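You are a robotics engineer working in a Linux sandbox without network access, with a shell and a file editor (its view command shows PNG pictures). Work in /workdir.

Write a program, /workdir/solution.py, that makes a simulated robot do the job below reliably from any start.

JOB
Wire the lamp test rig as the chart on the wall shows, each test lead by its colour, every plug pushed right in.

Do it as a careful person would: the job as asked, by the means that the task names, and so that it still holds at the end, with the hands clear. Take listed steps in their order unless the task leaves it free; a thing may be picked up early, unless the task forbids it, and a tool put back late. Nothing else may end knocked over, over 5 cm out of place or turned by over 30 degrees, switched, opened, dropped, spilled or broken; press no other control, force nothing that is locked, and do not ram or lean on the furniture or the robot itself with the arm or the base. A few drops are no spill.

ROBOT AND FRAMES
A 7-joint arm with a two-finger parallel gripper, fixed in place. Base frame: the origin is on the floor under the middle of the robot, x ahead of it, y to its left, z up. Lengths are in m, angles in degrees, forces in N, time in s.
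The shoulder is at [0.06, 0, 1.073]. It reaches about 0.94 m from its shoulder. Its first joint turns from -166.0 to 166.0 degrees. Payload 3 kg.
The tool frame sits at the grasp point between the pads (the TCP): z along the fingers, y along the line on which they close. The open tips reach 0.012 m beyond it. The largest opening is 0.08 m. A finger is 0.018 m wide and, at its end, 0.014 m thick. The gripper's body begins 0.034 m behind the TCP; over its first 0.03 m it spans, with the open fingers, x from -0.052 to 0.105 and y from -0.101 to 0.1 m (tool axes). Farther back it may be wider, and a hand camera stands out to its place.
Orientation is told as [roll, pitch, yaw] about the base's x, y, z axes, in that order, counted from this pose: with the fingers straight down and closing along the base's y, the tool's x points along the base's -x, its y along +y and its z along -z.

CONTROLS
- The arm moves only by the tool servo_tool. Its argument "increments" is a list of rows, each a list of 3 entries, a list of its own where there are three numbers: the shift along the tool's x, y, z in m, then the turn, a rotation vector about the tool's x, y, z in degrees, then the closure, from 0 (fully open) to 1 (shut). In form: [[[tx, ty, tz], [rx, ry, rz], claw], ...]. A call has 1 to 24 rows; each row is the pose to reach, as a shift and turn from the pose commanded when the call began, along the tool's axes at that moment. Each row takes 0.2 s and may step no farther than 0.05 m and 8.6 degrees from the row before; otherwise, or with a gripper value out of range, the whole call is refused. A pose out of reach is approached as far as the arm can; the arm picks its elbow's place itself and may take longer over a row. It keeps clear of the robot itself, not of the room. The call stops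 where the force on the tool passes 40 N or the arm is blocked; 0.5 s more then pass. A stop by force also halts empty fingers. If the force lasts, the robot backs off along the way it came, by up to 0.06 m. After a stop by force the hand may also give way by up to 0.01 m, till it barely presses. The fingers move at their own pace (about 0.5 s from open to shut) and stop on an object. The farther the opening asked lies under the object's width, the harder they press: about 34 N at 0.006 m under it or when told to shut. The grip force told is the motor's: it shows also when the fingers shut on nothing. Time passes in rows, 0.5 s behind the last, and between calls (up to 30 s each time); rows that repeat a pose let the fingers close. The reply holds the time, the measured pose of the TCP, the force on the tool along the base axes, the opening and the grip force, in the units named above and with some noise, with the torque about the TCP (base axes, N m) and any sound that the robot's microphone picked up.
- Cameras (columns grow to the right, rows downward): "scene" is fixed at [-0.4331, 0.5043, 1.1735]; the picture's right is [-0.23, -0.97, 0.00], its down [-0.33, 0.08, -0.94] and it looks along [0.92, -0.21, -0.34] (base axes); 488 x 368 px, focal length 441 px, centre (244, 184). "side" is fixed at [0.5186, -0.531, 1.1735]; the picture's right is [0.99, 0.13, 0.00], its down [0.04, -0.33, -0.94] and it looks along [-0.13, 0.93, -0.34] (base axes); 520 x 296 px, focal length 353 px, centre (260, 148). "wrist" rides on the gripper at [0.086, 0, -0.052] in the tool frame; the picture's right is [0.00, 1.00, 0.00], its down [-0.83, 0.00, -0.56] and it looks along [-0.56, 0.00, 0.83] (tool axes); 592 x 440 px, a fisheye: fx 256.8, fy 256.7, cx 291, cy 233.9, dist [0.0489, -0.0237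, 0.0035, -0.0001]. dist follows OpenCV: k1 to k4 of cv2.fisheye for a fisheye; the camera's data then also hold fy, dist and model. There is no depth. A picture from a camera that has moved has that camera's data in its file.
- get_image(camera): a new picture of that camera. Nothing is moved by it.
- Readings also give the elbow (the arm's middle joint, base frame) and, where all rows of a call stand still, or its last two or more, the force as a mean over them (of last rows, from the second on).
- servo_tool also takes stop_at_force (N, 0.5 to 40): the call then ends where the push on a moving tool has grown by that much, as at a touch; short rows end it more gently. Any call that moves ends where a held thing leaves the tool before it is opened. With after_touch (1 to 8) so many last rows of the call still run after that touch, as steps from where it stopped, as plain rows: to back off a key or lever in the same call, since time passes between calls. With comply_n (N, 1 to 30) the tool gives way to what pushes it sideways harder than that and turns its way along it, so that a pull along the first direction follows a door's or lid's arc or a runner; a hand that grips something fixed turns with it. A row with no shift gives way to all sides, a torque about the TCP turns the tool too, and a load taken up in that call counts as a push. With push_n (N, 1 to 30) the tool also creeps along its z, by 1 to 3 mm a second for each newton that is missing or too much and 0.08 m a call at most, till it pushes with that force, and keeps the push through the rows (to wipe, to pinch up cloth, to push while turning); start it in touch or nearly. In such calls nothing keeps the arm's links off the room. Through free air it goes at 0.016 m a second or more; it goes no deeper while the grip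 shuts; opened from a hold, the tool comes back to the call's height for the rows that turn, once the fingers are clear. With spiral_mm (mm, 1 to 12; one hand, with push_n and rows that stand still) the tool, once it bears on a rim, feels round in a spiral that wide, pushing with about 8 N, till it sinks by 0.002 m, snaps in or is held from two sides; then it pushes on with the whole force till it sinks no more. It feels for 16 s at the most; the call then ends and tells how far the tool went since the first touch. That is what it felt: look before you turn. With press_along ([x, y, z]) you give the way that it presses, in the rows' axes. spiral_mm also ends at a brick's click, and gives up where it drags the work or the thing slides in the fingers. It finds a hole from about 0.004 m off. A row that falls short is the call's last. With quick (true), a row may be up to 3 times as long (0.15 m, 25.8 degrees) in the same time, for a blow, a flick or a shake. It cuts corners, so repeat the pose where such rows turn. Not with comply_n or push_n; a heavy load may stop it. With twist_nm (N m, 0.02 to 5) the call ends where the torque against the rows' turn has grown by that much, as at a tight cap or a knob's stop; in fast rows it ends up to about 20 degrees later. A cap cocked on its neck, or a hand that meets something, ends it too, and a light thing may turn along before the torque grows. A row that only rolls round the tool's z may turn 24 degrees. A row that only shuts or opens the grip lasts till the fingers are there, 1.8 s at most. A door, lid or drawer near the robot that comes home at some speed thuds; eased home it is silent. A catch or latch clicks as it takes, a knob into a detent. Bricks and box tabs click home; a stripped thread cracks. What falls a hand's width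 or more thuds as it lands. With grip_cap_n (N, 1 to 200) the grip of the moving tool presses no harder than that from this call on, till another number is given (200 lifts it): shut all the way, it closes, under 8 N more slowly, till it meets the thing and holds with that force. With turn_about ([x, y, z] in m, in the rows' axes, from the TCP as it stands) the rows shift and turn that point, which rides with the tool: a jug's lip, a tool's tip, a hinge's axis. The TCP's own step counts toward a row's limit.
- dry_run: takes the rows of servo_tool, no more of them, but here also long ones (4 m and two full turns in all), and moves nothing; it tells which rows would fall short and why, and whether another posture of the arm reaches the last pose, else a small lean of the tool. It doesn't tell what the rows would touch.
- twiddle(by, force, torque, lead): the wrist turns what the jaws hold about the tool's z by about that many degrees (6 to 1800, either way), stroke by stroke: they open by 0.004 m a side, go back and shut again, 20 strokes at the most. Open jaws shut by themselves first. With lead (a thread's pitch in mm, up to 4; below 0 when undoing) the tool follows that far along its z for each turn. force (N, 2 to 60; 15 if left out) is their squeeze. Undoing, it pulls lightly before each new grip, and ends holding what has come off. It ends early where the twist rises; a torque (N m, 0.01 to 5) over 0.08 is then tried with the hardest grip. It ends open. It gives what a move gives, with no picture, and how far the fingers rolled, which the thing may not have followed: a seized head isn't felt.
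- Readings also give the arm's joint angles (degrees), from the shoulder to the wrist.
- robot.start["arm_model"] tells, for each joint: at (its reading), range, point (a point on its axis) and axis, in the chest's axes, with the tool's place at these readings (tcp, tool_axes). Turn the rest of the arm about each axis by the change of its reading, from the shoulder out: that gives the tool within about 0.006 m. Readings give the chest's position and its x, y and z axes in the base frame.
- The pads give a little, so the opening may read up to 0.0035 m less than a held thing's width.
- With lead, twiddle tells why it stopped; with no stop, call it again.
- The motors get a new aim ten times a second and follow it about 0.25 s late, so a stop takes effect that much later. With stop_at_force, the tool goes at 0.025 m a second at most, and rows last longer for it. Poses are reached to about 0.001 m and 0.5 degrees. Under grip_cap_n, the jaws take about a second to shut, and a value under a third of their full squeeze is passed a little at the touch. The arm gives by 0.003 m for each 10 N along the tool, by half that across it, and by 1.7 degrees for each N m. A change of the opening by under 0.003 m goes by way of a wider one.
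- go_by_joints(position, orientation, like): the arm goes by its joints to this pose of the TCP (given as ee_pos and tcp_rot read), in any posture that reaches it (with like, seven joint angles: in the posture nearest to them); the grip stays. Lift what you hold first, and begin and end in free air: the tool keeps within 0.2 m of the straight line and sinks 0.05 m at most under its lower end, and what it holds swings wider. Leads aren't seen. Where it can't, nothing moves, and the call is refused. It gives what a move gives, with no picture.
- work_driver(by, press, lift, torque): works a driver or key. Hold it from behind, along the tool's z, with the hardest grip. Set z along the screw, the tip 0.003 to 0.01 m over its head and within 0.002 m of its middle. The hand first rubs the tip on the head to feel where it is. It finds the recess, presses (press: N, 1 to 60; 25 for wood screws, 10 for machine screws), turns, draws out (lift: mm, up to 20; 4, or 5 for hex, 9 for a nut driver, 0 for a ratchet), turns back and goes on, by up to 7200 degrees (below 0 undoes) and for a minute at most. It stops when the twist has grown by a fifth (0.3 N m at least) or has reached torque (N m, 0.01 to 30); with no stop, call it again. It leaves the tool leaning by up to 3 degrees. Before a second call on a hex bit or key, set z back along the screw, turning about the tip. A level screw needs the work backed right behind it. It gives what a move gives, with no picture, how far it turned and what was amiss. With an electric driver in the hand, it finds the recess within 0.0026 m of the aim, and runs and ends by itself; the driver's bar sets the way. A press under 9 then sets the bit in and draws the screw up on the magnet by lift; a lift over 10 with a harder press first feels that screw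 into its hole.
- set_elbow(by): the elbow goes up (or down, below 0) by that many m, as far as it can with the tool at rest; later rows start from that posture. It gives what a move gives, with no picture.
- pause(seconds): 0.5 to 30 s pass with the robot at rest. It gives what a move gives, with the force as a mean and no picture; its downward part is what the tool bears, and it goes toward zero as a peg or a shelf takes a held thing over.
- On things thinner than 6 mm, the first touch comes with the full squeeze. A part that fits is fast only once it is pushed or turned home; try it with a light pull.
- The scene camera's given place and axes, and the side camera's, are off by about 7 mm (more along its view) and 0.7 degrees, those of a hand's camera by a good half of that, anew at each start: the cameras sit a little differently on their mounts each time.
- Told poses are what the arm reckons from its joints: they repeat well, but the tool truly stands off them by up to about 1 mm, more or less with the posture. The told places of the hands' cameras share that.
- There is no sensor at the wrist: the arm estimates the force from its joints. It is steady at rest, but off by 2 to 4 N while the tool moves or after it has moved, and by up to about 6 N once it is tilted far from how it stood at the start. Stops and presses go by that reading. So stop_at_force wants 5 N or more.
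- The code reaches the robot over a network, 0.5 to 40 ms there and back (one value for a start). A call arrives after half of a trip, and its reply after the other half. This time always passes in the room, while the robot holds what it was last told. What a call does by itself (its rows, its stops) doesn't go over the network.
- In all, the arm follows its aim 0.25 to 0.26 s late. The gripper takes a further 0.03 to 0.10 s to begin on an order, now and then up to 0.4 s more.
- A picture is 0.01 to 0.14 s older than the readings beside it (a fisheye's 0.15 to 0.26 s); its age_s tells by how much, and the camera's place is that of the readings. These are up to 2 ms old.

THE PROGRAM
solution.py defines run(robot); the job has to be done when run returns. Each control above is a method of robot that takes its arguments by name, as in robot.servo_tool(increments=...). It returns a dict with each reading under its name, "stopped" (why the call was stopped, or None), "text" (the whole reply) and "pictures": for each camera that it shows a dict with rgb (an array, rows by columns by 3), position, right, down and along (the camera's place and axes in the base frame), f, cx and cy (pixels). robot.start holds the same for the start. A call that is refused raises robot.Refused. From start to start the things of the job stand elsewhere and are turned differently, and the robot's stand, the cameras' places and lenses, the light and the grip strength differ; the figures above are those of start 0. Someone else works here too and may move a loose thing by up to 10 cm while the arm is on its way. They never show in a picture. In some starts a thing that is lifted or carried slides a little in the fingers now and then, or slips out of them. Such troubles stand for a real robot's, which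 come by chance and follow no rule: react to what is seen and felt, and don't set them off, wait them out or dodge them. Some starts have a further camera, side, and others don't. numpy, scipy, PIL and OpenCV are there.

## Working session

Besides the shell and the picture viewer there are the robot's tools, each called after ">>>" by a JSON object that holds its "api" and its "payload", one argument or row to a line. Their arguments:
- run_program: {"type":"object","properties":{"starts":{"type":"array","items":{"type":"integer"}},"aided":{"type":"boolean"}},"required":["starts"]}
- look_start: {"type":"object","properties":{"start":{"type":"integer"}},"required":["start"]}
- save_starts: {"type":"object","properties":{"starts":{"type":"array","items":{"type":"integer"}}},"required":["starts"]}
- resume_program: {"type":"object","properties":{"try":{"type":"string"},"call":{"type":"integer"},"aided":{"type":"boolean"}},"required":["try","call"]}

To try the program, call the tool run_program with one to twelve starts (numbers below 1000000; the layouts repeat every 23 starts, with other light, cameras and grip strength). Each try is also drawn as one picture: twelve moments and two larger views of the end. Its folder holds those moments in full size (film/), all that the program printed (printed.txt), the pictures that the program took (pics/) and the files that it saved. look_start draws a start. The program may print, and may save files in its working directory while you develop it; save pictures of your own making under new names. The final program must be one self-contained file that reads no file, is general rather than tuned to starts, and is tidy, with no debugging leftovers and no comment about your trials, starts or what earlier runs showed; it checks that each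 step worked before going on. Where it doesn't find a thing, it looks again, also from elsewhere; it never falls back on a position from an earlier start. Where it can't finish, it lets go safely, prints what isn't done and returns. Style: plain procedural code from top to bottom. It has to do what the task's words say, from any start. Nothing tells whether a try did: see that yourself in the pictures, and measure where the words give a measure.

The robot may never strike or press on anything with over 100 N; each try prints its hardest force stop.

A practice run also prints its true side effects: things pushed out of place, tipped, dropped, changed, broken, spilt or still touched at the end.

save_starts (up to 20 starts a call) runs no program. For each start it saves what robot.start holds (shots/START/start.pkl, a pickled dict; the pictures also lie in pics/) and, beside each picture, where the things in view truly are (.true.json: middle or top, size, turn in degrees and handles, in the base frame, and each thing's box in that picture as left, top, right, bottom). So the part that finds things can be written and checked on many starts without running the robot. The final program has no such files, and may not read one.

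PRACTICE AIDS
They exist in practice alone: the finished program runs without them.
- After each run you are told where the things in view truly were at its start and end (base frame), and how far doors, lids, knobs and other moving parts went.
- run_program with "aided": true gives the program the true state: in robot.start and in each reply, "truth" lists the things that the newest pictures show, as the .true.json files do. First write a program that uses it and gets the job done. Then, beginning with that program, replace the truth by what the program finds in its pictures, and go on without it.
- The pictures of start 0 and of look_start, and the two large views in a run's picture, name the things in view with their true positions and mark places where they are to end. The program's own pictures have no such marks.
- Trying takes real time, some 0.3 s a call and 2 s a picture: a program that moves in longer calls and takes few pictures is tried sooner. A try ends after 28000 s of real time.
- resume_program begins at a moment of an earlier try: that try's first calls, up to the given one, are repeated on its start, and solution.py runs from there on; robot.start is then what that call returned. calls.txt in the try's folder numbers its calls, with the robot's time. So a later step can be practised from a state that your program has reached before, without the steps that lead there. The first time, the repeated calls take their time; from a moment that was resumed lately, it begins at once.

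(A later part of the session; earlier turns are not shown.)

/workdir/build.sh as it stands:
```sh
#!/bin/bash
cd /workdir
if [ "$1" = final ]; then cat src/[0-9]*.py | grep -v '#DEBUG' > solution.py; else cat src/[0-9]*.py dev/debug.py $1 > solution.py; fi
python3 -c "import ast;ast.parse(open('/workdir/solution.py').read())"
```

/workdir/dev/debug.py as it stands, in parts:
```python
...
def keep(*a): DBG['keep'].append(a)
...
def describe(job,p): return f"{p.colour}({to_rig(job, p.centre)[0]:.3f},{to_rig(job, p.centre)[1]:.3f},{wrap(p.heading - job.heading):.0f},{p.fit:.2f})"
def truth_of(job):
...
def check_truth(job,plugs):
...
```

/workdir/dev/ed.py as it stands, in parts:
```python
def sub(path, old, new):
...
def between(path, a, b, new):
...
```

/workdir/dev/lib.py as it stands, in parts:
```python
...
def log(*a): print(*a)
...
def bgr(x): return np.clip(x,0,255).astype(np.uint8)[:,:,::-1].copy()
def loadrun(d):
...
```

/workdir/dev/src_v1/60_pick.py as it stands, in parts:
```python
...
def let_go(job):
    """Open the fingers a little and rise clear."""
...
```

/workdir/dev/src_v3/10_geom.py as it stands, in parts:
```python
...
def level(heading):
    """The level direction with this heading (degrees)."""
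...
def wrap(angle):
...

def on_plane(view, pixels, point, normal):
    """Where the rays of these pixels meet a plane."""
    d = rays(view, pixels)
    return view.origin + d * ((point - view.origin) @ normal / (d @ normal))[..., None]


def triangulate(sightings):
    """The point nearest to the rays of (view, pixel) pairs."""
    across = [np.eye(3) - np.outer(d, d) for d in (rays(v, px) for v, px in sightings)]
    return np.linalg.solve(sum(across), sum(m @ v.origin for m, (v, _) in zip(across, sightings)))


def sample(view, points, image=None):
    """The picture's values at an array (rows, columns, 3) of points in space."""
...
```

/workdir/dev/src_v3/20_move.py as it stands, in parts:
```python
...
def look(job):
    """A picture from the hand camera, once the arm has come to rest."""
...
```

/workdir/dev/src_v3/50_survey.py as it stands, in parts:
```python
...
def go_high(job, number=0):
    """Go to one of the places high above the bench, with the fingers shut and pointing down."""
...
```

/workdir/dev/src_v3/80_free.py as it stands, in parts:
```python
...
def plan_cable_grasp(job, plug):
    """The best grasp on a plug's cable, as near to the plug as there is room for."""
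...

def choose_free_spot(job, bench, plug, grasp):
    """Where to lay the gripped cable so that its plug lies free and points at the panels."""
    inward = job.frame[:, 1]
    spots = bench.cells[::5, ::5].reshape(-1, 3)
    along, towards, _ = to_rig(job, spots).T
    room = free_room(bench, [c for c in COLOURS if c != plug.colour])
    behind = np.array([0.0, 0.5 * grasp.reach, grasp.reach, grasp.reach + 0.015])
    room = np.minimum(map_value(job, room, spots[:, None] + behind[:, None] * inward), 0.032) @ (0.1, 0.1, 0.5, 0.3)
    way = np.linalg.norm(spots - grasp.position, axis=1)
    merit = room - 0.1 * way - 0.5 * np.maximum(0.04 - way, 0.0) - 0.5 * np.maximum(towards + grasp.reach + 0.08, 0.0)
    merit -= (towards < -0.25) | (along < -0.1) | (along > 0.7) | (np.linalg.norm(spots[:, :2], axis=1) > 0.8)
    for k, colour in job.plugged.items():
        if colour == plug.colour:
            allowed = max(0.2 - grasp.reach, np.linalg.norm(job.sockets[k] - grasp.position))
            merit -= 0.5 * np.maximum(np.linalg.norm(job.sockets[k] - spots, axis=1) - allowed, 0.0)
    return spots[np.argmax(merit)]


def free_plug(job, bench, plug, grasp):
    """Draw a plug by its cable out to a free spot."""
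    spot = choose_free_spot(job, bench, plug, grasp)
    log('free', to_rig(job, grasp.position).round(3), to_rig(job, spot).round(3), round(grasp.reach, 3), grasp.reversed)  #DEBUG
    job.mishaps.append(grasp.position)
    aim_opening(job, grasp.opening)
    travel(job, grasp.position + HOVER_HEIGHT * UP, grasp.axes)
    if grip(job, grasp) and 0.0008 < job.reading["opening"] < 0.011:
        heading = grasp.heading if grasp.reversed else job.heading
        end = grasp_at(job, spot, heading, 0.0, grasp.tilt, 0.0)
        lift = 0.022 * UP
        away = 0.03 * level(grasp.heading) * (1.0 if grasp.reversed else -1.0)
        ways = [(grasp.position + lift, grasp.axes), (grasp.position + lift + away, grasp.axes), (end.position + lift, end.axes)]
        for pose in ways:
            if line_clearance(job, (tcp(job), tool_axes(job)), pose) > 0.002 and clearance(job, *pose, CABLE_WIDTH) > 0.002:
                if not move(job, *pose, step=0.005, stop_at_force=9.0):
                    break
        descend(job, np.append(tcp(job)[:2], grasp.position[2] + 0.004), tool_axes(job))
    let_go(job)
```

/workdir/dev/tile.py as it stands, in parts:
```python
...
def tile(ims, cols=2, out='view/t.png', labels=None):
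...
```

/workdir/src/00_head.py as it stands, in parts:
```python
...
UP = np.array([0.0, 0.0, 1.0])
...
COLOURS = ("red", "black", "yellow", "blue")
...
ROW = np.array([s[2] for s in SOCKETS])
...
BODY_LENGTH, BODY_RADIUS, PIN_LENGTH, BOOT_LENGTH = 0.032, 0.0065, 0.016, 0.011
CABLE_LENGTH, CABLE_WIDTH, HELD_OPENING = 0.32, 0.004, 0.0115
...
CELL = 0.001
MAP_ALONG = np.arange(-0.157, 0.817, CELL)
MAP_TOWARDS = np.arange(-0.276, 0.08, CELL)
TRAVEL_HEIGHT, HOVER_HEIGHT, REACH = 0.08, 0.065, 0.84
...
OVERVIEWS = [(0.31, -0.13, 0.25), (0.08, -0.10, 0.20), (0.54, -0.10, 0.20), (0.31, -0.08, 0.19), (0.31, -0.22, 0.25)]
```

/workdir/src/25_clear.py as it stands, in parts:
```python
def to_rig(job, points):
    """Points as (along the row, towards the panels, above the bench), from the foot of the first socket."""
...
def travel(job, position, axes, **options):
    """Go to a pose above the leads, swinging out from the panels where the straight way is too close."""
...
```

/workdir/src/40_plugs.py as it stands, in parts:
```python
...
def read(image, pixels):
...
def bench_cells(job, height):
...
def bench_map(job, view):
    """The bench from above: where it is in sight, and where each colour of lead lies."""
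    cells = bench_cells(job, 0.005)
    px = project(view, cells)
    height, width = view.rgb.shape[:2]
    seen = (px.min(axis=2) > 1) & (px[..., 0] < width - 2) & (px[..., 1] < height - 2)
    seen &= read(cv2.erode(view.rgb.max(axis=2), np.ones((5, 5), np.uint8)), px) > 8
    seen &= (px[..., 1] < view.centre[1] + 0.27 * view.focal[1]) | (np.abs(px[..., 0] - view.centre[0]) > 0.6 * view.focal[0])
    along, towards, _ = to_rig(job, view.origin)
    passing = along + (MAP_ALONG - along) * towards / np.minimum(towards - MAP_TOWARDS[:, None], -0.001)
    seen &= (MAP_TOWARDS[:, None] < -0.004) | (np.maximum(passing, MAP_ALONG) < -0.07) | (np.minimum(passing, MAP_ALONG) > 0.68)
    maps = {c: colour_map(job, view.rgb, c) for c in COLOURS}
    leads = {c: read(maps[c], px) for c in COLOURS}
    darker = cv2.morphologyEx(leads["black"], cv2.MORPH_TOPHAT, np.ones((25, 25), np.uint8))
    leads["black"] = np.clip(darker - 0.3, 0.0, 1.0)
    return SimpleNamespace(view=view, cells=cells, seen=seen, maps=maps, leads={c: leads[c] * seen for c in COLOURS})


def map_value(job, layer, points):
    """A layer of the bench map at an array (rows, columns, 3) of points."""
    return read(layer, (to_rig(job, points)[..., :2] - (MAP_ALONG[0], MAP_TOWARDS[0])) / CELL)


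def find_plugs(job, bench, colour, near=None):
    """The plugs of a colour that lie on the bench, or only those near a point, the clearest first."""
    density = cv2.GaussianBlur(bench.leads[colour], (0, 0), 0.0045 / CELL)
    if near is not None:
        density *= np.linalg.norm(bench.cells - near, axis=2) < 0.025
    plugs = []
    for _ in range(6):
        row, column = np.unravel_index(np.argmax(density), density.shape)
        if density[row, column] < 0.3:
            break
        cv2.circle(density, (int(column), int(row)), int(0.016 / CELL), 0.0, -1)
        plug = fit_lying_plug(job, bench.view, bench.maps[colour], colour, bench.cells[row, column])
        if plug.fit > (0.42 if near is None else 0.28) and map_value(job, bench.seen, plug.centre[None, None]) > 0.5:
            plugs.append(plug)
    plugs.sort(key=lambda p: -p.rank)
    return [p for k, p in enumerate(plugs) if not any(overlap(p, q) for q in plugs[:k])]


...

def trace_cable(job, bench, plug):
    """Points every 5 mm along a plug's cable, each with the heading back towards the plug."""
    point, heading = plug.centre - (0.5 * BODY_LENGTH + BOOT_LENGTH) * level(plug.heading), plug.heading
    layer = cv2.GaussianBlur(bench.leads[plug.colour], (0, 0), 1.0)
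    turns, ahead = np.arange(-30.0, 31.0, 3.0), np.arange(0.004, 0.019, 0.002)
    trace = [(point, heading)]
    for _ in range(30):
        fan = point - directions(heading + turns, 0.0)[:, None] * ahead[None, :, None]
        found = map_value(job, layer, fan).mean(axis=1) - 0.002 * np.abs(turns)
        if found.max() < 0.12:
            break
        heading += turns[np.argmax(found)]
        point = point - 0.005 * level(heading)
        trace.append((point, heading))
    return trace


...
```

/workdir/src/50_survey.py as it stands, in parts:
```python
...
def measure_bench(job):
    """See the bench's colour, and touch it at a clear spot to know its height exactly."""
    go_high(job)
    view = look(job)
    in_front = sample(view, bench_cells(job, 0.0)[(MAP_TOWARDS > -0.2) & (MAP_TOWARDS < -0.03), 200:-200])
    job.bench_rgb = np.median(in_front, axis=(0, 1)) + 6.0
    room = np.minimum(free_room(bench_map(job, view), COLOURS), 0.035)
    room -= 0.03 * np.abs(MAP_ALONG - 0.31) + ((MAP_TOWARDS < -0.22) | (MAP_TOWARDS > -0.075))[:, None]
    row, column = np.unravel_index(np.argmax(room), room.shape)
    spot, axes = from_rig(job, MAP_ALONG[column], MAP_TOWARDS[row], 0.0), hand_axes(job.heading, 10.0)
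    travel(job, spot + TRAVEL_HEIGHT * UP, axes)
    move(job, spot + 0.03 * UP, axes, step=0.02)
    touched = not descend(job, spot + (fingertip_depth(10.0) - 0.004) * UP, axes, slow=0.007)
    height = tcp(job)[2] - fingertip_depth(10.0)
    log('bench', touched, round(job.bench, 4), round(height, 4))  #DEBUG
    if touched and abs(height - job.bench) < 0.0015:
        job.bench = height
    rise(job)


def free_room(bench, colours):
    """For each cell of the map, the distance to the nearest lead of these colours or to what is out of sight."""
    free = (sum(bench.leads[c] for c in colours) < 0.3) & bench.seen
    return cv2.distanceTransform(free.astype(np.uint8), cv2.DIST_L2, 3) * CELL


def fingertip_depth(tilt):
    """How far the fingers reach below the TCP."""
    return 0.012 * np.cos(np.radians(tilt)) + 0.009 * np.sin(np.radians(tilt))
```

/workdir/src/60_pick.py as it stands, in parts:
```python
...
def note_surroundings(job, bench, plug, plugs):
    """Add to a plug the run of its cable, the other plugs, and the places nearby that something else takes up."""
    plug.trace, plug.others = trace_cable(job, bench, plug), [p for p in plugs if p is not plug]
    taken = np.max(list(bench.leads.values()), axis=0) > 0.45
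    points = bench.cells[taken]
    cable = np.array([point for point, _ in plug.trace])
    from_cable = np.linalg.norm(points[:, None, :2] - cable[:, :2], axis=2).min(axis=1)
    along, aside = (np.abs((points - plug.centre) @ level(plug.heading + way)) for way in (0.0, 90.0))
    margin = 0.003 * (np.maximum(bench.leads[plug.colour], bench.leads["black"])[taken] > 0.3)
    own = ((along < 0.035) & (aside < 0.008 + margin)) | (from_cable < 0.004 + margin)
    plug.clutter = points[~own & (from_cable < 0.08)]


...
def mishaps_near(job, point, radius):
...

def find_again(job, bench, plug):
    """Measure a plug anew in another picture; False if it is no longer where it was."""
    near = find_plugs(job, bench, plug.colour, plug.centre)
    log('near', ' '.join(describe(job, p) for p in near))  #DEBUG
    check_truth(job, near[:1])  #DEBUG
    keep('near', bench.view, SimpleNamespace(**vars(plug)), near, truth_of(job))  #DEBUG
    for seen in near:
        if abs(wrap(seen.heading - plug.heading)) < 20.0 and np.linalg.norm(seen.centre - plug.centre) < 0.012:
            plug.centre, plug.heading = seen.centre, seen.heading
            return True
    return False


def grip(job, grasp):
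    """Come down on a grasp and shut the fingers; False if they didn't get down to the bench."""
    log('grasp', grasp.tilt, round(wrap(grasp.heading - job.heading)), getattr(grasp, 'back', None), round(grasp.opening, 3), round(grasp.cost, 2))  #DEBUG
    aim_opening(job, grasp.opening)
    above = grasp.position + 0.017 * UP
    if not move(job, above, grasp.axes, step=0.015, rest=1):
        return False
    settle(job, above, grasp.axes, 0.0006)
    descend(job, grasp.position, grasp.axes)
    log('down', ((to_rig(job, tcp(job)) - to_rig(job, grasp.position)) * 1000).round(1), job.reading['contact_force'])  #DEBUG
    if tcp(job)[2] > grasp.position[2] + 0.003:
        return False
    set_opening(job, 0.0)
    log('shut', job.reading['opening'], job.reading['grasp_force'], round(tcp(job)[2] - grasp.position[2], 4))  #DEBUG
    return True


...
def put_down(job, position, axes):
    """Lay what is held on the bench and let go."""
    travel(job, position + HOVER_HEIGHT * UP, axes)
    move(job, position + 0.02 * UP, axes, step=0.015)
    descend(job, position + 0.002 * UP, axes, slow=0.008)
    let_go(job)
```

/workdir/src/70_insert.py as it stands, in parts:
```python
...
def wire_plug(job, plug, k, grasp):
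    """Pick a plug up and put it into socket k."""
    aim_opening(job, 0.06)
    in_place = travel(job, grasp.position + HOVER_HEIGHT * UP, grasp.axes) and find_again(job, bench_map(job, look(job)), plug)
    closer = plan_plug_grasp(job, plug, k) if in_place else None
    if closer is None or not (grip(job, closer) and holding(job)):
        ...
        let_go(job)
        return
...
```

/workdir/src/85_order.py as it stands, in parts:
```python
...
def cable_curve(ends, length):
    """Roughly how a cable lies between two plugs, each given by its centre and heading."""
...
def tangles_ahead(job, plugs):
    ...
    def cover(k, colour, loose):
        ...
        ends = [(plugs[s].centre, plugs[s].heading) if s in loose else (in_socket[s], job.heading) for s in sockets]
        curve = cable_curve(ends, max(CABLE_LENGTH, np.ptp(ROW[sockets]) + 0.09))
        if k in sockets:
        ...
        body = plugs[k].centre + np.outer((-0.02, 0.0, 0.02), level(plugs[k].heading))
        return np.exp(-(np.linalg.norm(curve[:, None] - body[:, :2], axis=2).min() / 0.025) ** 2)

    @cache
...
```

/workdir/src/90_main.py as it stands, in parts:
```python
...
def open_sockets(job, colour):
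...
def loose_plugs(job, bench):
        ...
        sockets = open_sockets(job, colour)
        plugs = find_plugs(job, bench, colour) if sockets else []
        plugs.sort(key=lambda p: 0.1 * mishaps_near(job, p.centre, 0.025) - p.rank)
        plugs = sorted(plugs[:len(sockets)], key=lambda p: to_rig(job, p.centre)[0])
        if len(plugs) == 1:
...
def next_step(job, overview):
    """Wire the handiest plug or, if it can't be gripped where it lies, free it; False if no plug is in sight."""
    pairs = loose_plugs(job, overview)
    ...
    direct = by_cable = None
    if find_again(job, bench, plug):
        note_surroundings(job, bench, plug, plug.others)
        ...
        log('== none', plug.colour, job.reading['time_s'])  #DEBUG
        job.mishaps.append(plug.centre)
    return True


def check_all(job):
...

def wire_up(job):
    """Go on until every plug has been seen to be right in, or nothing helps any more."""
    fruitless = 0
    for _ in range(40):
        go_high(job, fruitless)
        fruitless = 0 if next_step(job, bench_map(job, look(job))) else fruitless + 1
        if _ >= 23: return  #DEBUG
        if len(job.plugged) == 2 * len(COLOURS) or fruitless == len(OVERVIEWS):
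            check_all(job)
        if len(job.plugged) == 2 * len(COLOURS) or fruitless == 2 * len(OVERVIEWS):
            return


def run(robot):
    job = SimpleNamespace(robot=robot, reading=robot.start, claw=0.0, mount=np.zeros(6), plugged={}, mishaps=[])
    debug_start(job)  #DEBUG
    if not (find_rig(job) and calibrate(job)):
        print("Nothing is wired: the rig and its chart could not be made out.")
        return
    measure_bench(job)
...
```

View /workdir/view/t.png

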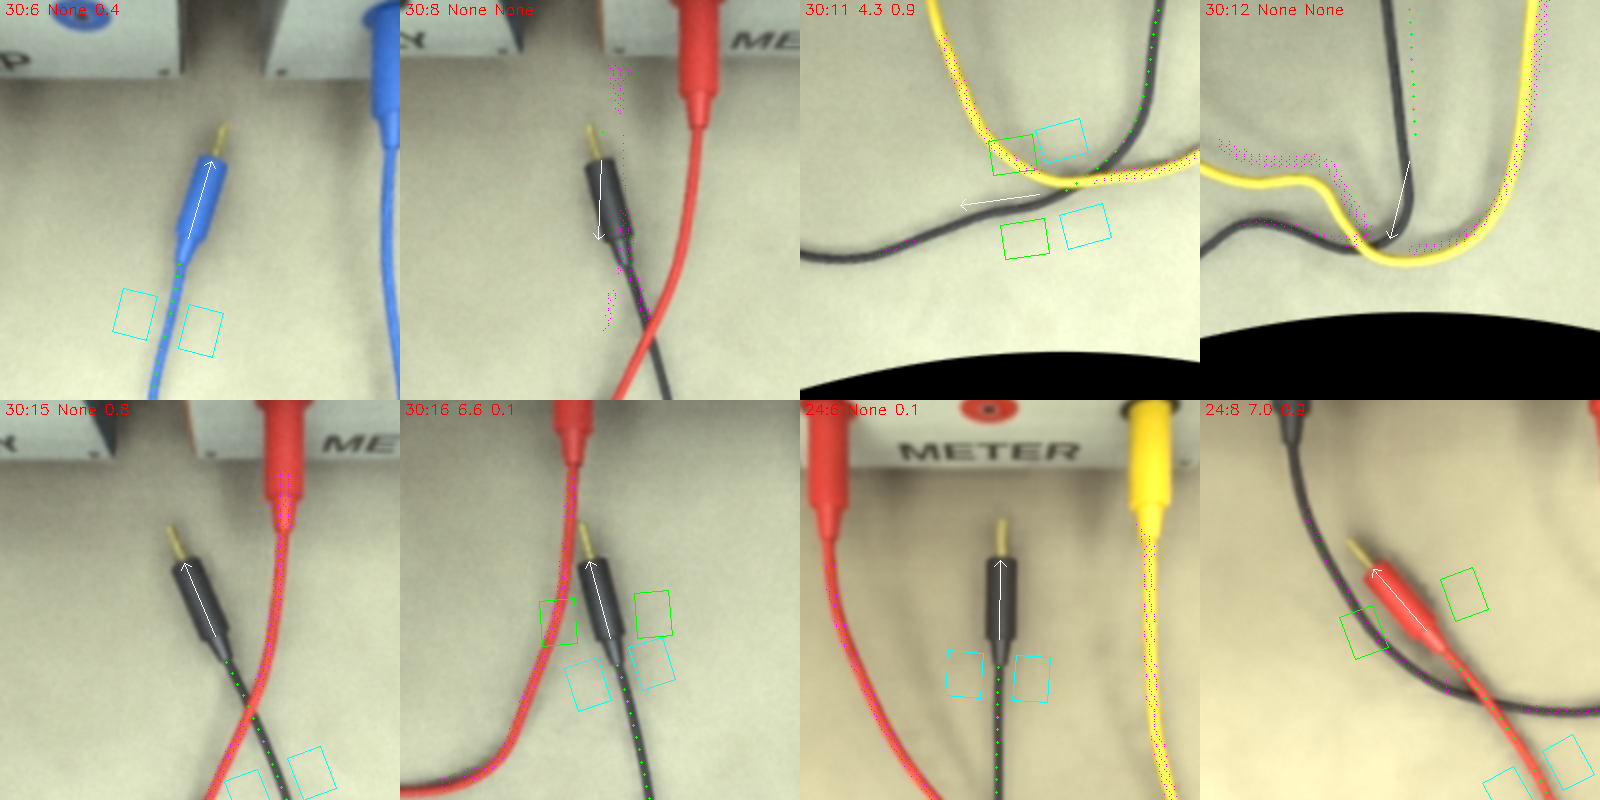

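```bash
cd /workdir && python3 - <<'E'
exec(open('dev/ed.py').read())
# map helpers
between('src/40_plugs.py','def map_value','def find_plugs','''def map_cell(job, points):
    return (to_rig(job, points)[..., :2] - (MAP_ALONG[0], MAP_TOWARDS[0])) / CELL


def map_value(job, layer, points):
    """A layer of the bench map at an array (rows, columns, 3) of points."""
    return read(layer, map_cell(job, points))


def free_room(bench, taken):
    """For each cell of the map, the distance to the nearest one that is taken or out of sight."""
    return cv2.distanceTransform(((taken == 0) & bench.seen).astype(np.uint8), cv2.DIST_L2, 3) * CELL


''')
sub('src/40_plugs.py','''    return SimpleNamespace(view=view, cells=cells, seen=seen, maps=maps, leads={c: leads[c] * seen for c in COLOURS})''',
'''    leads = {c: leads[c] * seen for c in COLOURS}
    return SimpleNamespace(view=view, cells=cells, seen=seen, maps=maps, leads=leads, any_lead=np.max(list(leads.values()), axis=0))''')
between('src/50_survey.py','def free_room','def fingertip_depth','')
sub('src/50_survey.py','''    room = np.minimum(free_room(bench_map(job, view), COLOURS), 0.035)
''','''    bench = bench_map(job, view)
    room = np.minimum(free_room(bench, bench.any_lead > 0.3), 0.035)
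''')
sub('src/60_pick.py','taken = np.max(list(bench.leads.values()), axis=0) > 0.45','taken = bench.any_lead > 0.45')
sub('src/40_plugs.py','density *= np.linalg.norm(bench.cells - near, axis=2) < 0.025','density *= np.linalg.norm(bench.cells - near, axis=2) < 0.035')
sub('src/40_plugs.py','def trace_cable(job, bench, plug):','def trace_cable(job, bench, plug, steps=30):')
sub('src/40_plugs.py','for _ in range(30):','for _ in range(steps):')
between('src/60_pick.py','def find_again','def grip','''def find_again(job, bench, plug, least_fit, distance, angle):
    """Measure a plug anew in another picture; False if none is seen so well and so near to where it was."""
    near = find_plugs(job, bench, plug.colour, plug.centre)
    log('near', ' '.join(describe(job, p) for p in near))  #DEBUG
    check_truth(job, near[:1])  #DEBUG
    keep('near', bench.view, SimpleNamespace(**vars(plug)), near, truth_of(job))  #DEBUG
    for seen in near:
        if seen.fit > least_fit and np.linalg.norm(seen.centre - plug.centre) < distance and abs(wrap(seen.heading - plug.heading)) <= angle:
            plug.centre, plug.heading = seen.centre, seen.heading
            return True
    return False


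''')
sub('src/70_insert.py','''    in_place = travel(job, grasp.position + HOVER_HEIGHT * UP, grasp.axes) and find_again(job, bench_map(job, look(job)), plug)
''','''    in_place = (travel(job, grasp.position + HOVER_HEIGHT * UP, grasp.axes)
                and find_again(job, bench_map(job, look(job)), plug, 0.28, 0.012, 20.0))
''')
between('src/80_free.py','def choose_free_spot','def free_plug','''def lead_length(job, colour):
    return max(CABLE_LENGTH, np.ptp(ROW[job.wiring[colour]]) + 0.09)


def choose_free_spot(job, bench, plug, grasp):
    """Where to lay the gripped cable so that its plug lies free and points at the panels."""
    inward = job.frame[:, 1]
    taken = (bench.any_lead > 0.3).astype(np.uint8)
    moving = np.array([plug.centre + 0.025 * level(plug.heading)] + [point for point, _ in plug.trace])
    cv2.polylines(taken, [map_cell(job, moving).astype(np.int32)], False, 0, int(0.022 / CELL))
    for k in job.plugged:
        taken[MAP_TOWARDS > -0.11, np.argmin(np.abs(MAP_ALONG - ROW[k]))] = 1
    spots = bench.cells[::5, ::5].reshape(-1, 3)
    along, towards, _ = to_rig(job, spots).T
    ahead = np.append(0.0, grasp.reach + np.array([-0.025, -0.005, 0.015, 0.03]))
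    room = np.minimum(map_value(job, free_room(bench, taken), spots[:, None] + ahead[:, None] * inward), 0.032)
    way = np.linalg.norm(spots - grasp.position, axis=1)
    merit = room[:, 1:].min(axis=1) + 0.5 * room.mean(axis=1) - 0.06 * way - 0.5 * np.maximum(0.04 - way, 0.0)
    merit -= 0.5 * np.maximum(towards + grasp.reach + 0.1, 0.0)
    merit -= (towards < -0.255) | (along < -0.1) | (along > 0.7) | (np.linalg.norm(spots[:, :2], axis=1) > 0.8)
    for k, colour in job.plugged.items():
        if colour == plug.colour:
            boot = job.sockets[k] - (BODY_LENGTH + BOOT_LENGTH) * inward
            slack = max(lead_length(job, colour) - grasp.reach - 0.08, np.linalg.norm(boot - grasp.position))
            merit -= 0.5 * np.maximum(np.linalg.norm(boot - spots, axis=1) - slack, 0.0)
    return spots[np.argmax(merit)]


''')
sub('src/80_free.py','''    let_go(job)

''','''    let_go(job)


def draw_out_hidden_plug(job, bench, colour):
    """Follow a lead from its known plug to where it is lost from sight, and draw that end out to a free spot."""
    known = find_plugs(job, bench, colour)
    for k in job.wiring[colour]:
        if k in job.plugged:
            sight = job.sockets[k] - (BODY_LENGTH + BOOT_LENGTH) * job.frame[:, 1] - bench.view.origin
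            boot = bench.view.origin + sight * (job.bench - bench.view.origin[2]) / sight[2]
            known = [SimpleNamespace(colour=colour, centre=boot, heading=job.heading)]
    if known:
        trace = trace_cable(job, bench, known[0], int(lead_length(job, colour) / 0.005) + 10)
        point, heading = trace[max(len(trace) - 4, 0)]
        end = SimpleNamespace(colour=colour, centre=point, heading=heading + 180.0)
        note_surroundings(job, bench, end, [])
        grasp = plan_cable_grasp(job, end)
        log('== hidden', colour, len(trace), to_rig(job, point).round(3), grasp and round(grasp.cost, 2), job.reading['time_s'])  #DEBUG
        if grasp:
            free_plug(job, bench, end, grasp)

''')
sub('src/85_order.py','cable_curve(ends, max(CABLE_LENGTH, np.ptp(ROW[sockets]) + 0.09))','cable_curve(ends, lead_length(job, colour))')
sub('src/85_order.py','''        return np.exp(-(np.linalg.norm(curve[:, None] - body[:, :2], axis=2).min() / 0.025) ** 2)
''','''        along, towards, _ = to_rig(job, plugs[k].centre)
        cramped = towards > -0.08 and any(s not in loose and abs(ROW[s] - along) < 0.1 for s in sockets)
        return max(0.5 * cramped, np.exp(-(np.linalg.norm(curve[:, None] - body[:, :2], axis=2).min() / 0.025) ** 2))
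''')
sub('src/90_main.py','''        plugs = find_plugs(job, bench, colour) if sockets else []
        plugs.sort(key=lambda p: 0.1 * mishaps_near(job, p.centre, 0.025) - p.rank)
''','''        plugs = find_plugs(job, bench, colour) if sockets else []
        plugs = [p for p in plugs if p.fit > 0.42 + 0.08 * mishaps_near(job, p.centre, 0.025)]
''')
sub('src/40_plugs.py','if plug.fit > (0.42 if near is None else 0.28) and map_value','if plug.fit > (0.42 if near is None else 0.0) and map_value')
sub('src/90_main.py','False if no plug is in sight','False if there is none to go for')
sub('src/90_main.py','if find_again(job, bench, plug):','if find_again(job, bench, plug, 0.5, 0.045, 180.0):')
sub('src/90_main.py','''        job.mishaps.append(plug.centre)
    return True
''','''        job.mishaps.append(plug.centre)
    return bool(direct or by_cable)
''')
between('src/90_main.py','def wire_up','def run','''def wire_up(job):
    """Go on until every plug has been seen to be right in, or nothing helps any more."""
    fruitless = 0
    for _ in range(45):
        go_high(job, fruitless)
        overview = bench_map(job, look(job))
        fruitless = 0 if next_step(job, overview) else fruitless + 1
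        if _ >= 27: return  #DEBUG
        if len(job.plugged) == 2 * len(COLOURS) or fruitless == len(OVERVIEWS):
            check_all(job)
        if len(job.plugged) == 2 * len(COLOURS):
            return
        if fruitless > len(OVERVIEWS):
            unfinished = [colour for colour in COLOURS if open_sockets(job, colour)]
            draw_out_hidden_plug(job, overview, unfinished[len(job.mishaps) % len(unfinished)])
            fruitless = 0


''')
between('src/10_geom.py','def on_plane','def triangulate','')
E
cat > dev/spottest.py <<'E'
exec(open('dev/lib.py').read())
ims=[]
for d in sys.argv[1:]:
    job,kp=loadrun(d); over=None
    for r in kp:
        if r[0]=='over': over=r
        if r[0]=='down':
            _,view,plug,direct,cable=r
            if not (cable and (direct is None or cable.cost+1.5<direct.cost)): continue
            job.plugged=over[2]; bench=bench_map(job,over[1])
            spot=choose_free_spot(job,bench,plug,cable)
            im=bgr(sample(over[1],bench_cells(job,0.005)))
            C=lambda p:tuple(int(v) for v in map_cell(job,p))
            cv2.arrowedLine(im,C(cable.position),C(spot),(0,255,0),2)
            cv2.line(im,C(spot+(cable.reach-0.016)*job.frame[:,1]),C(spot+(cable.reach+0.03)*job.frame[:,1]),(255,0,255),8)
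            ims.append(cv2.resize(im[::-1][50:,30:900],None,fx=0.55,fy=0.55,interpolation=cv2.INTER_AREA))
tile(ims,3)
E
python3 dev/spottest.py runs/015_start2[459] runs/015_start30; grep -h -B3 '^==' runs/015*/log.txt | grep '^near' | sed 's/near [a-z]*(\([^)]*\)).*/\1/' | cut -d, -f4 | sort -n | head -12 | tr '\n' ' '
```

```text
0.41 0.44 0.62 0.66 0.68 0.70 0.72 0.75 0.75 0.75 0.76 0.76 
```

View /workdir/view/t.png

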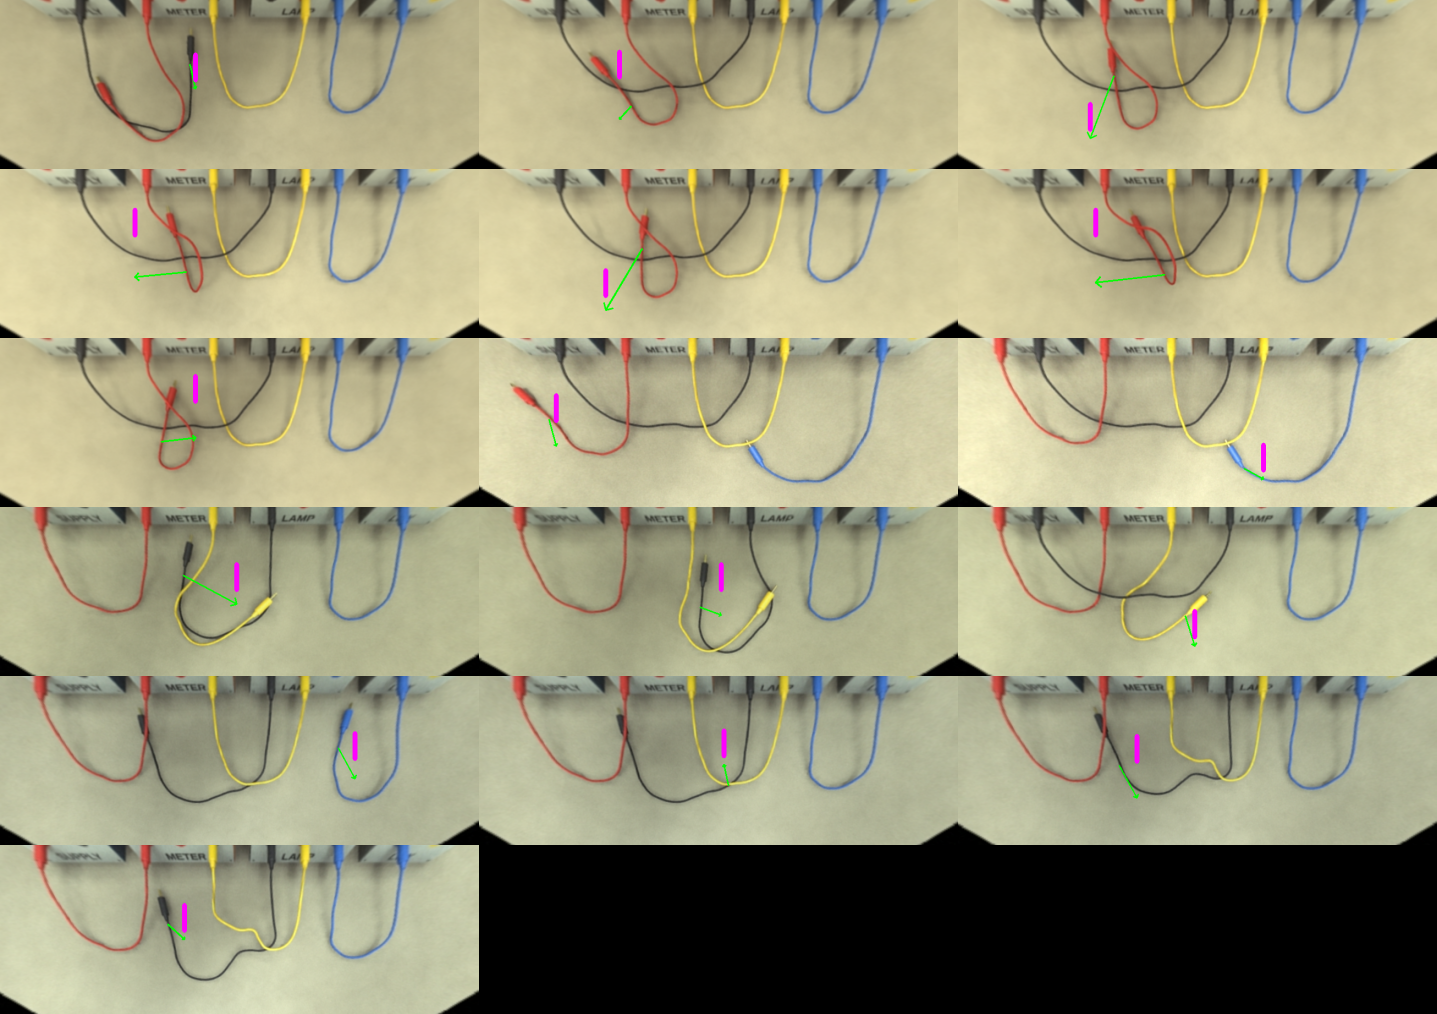

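```bash
cd /workdir && ./build.sh
```

```text
(no output)
```

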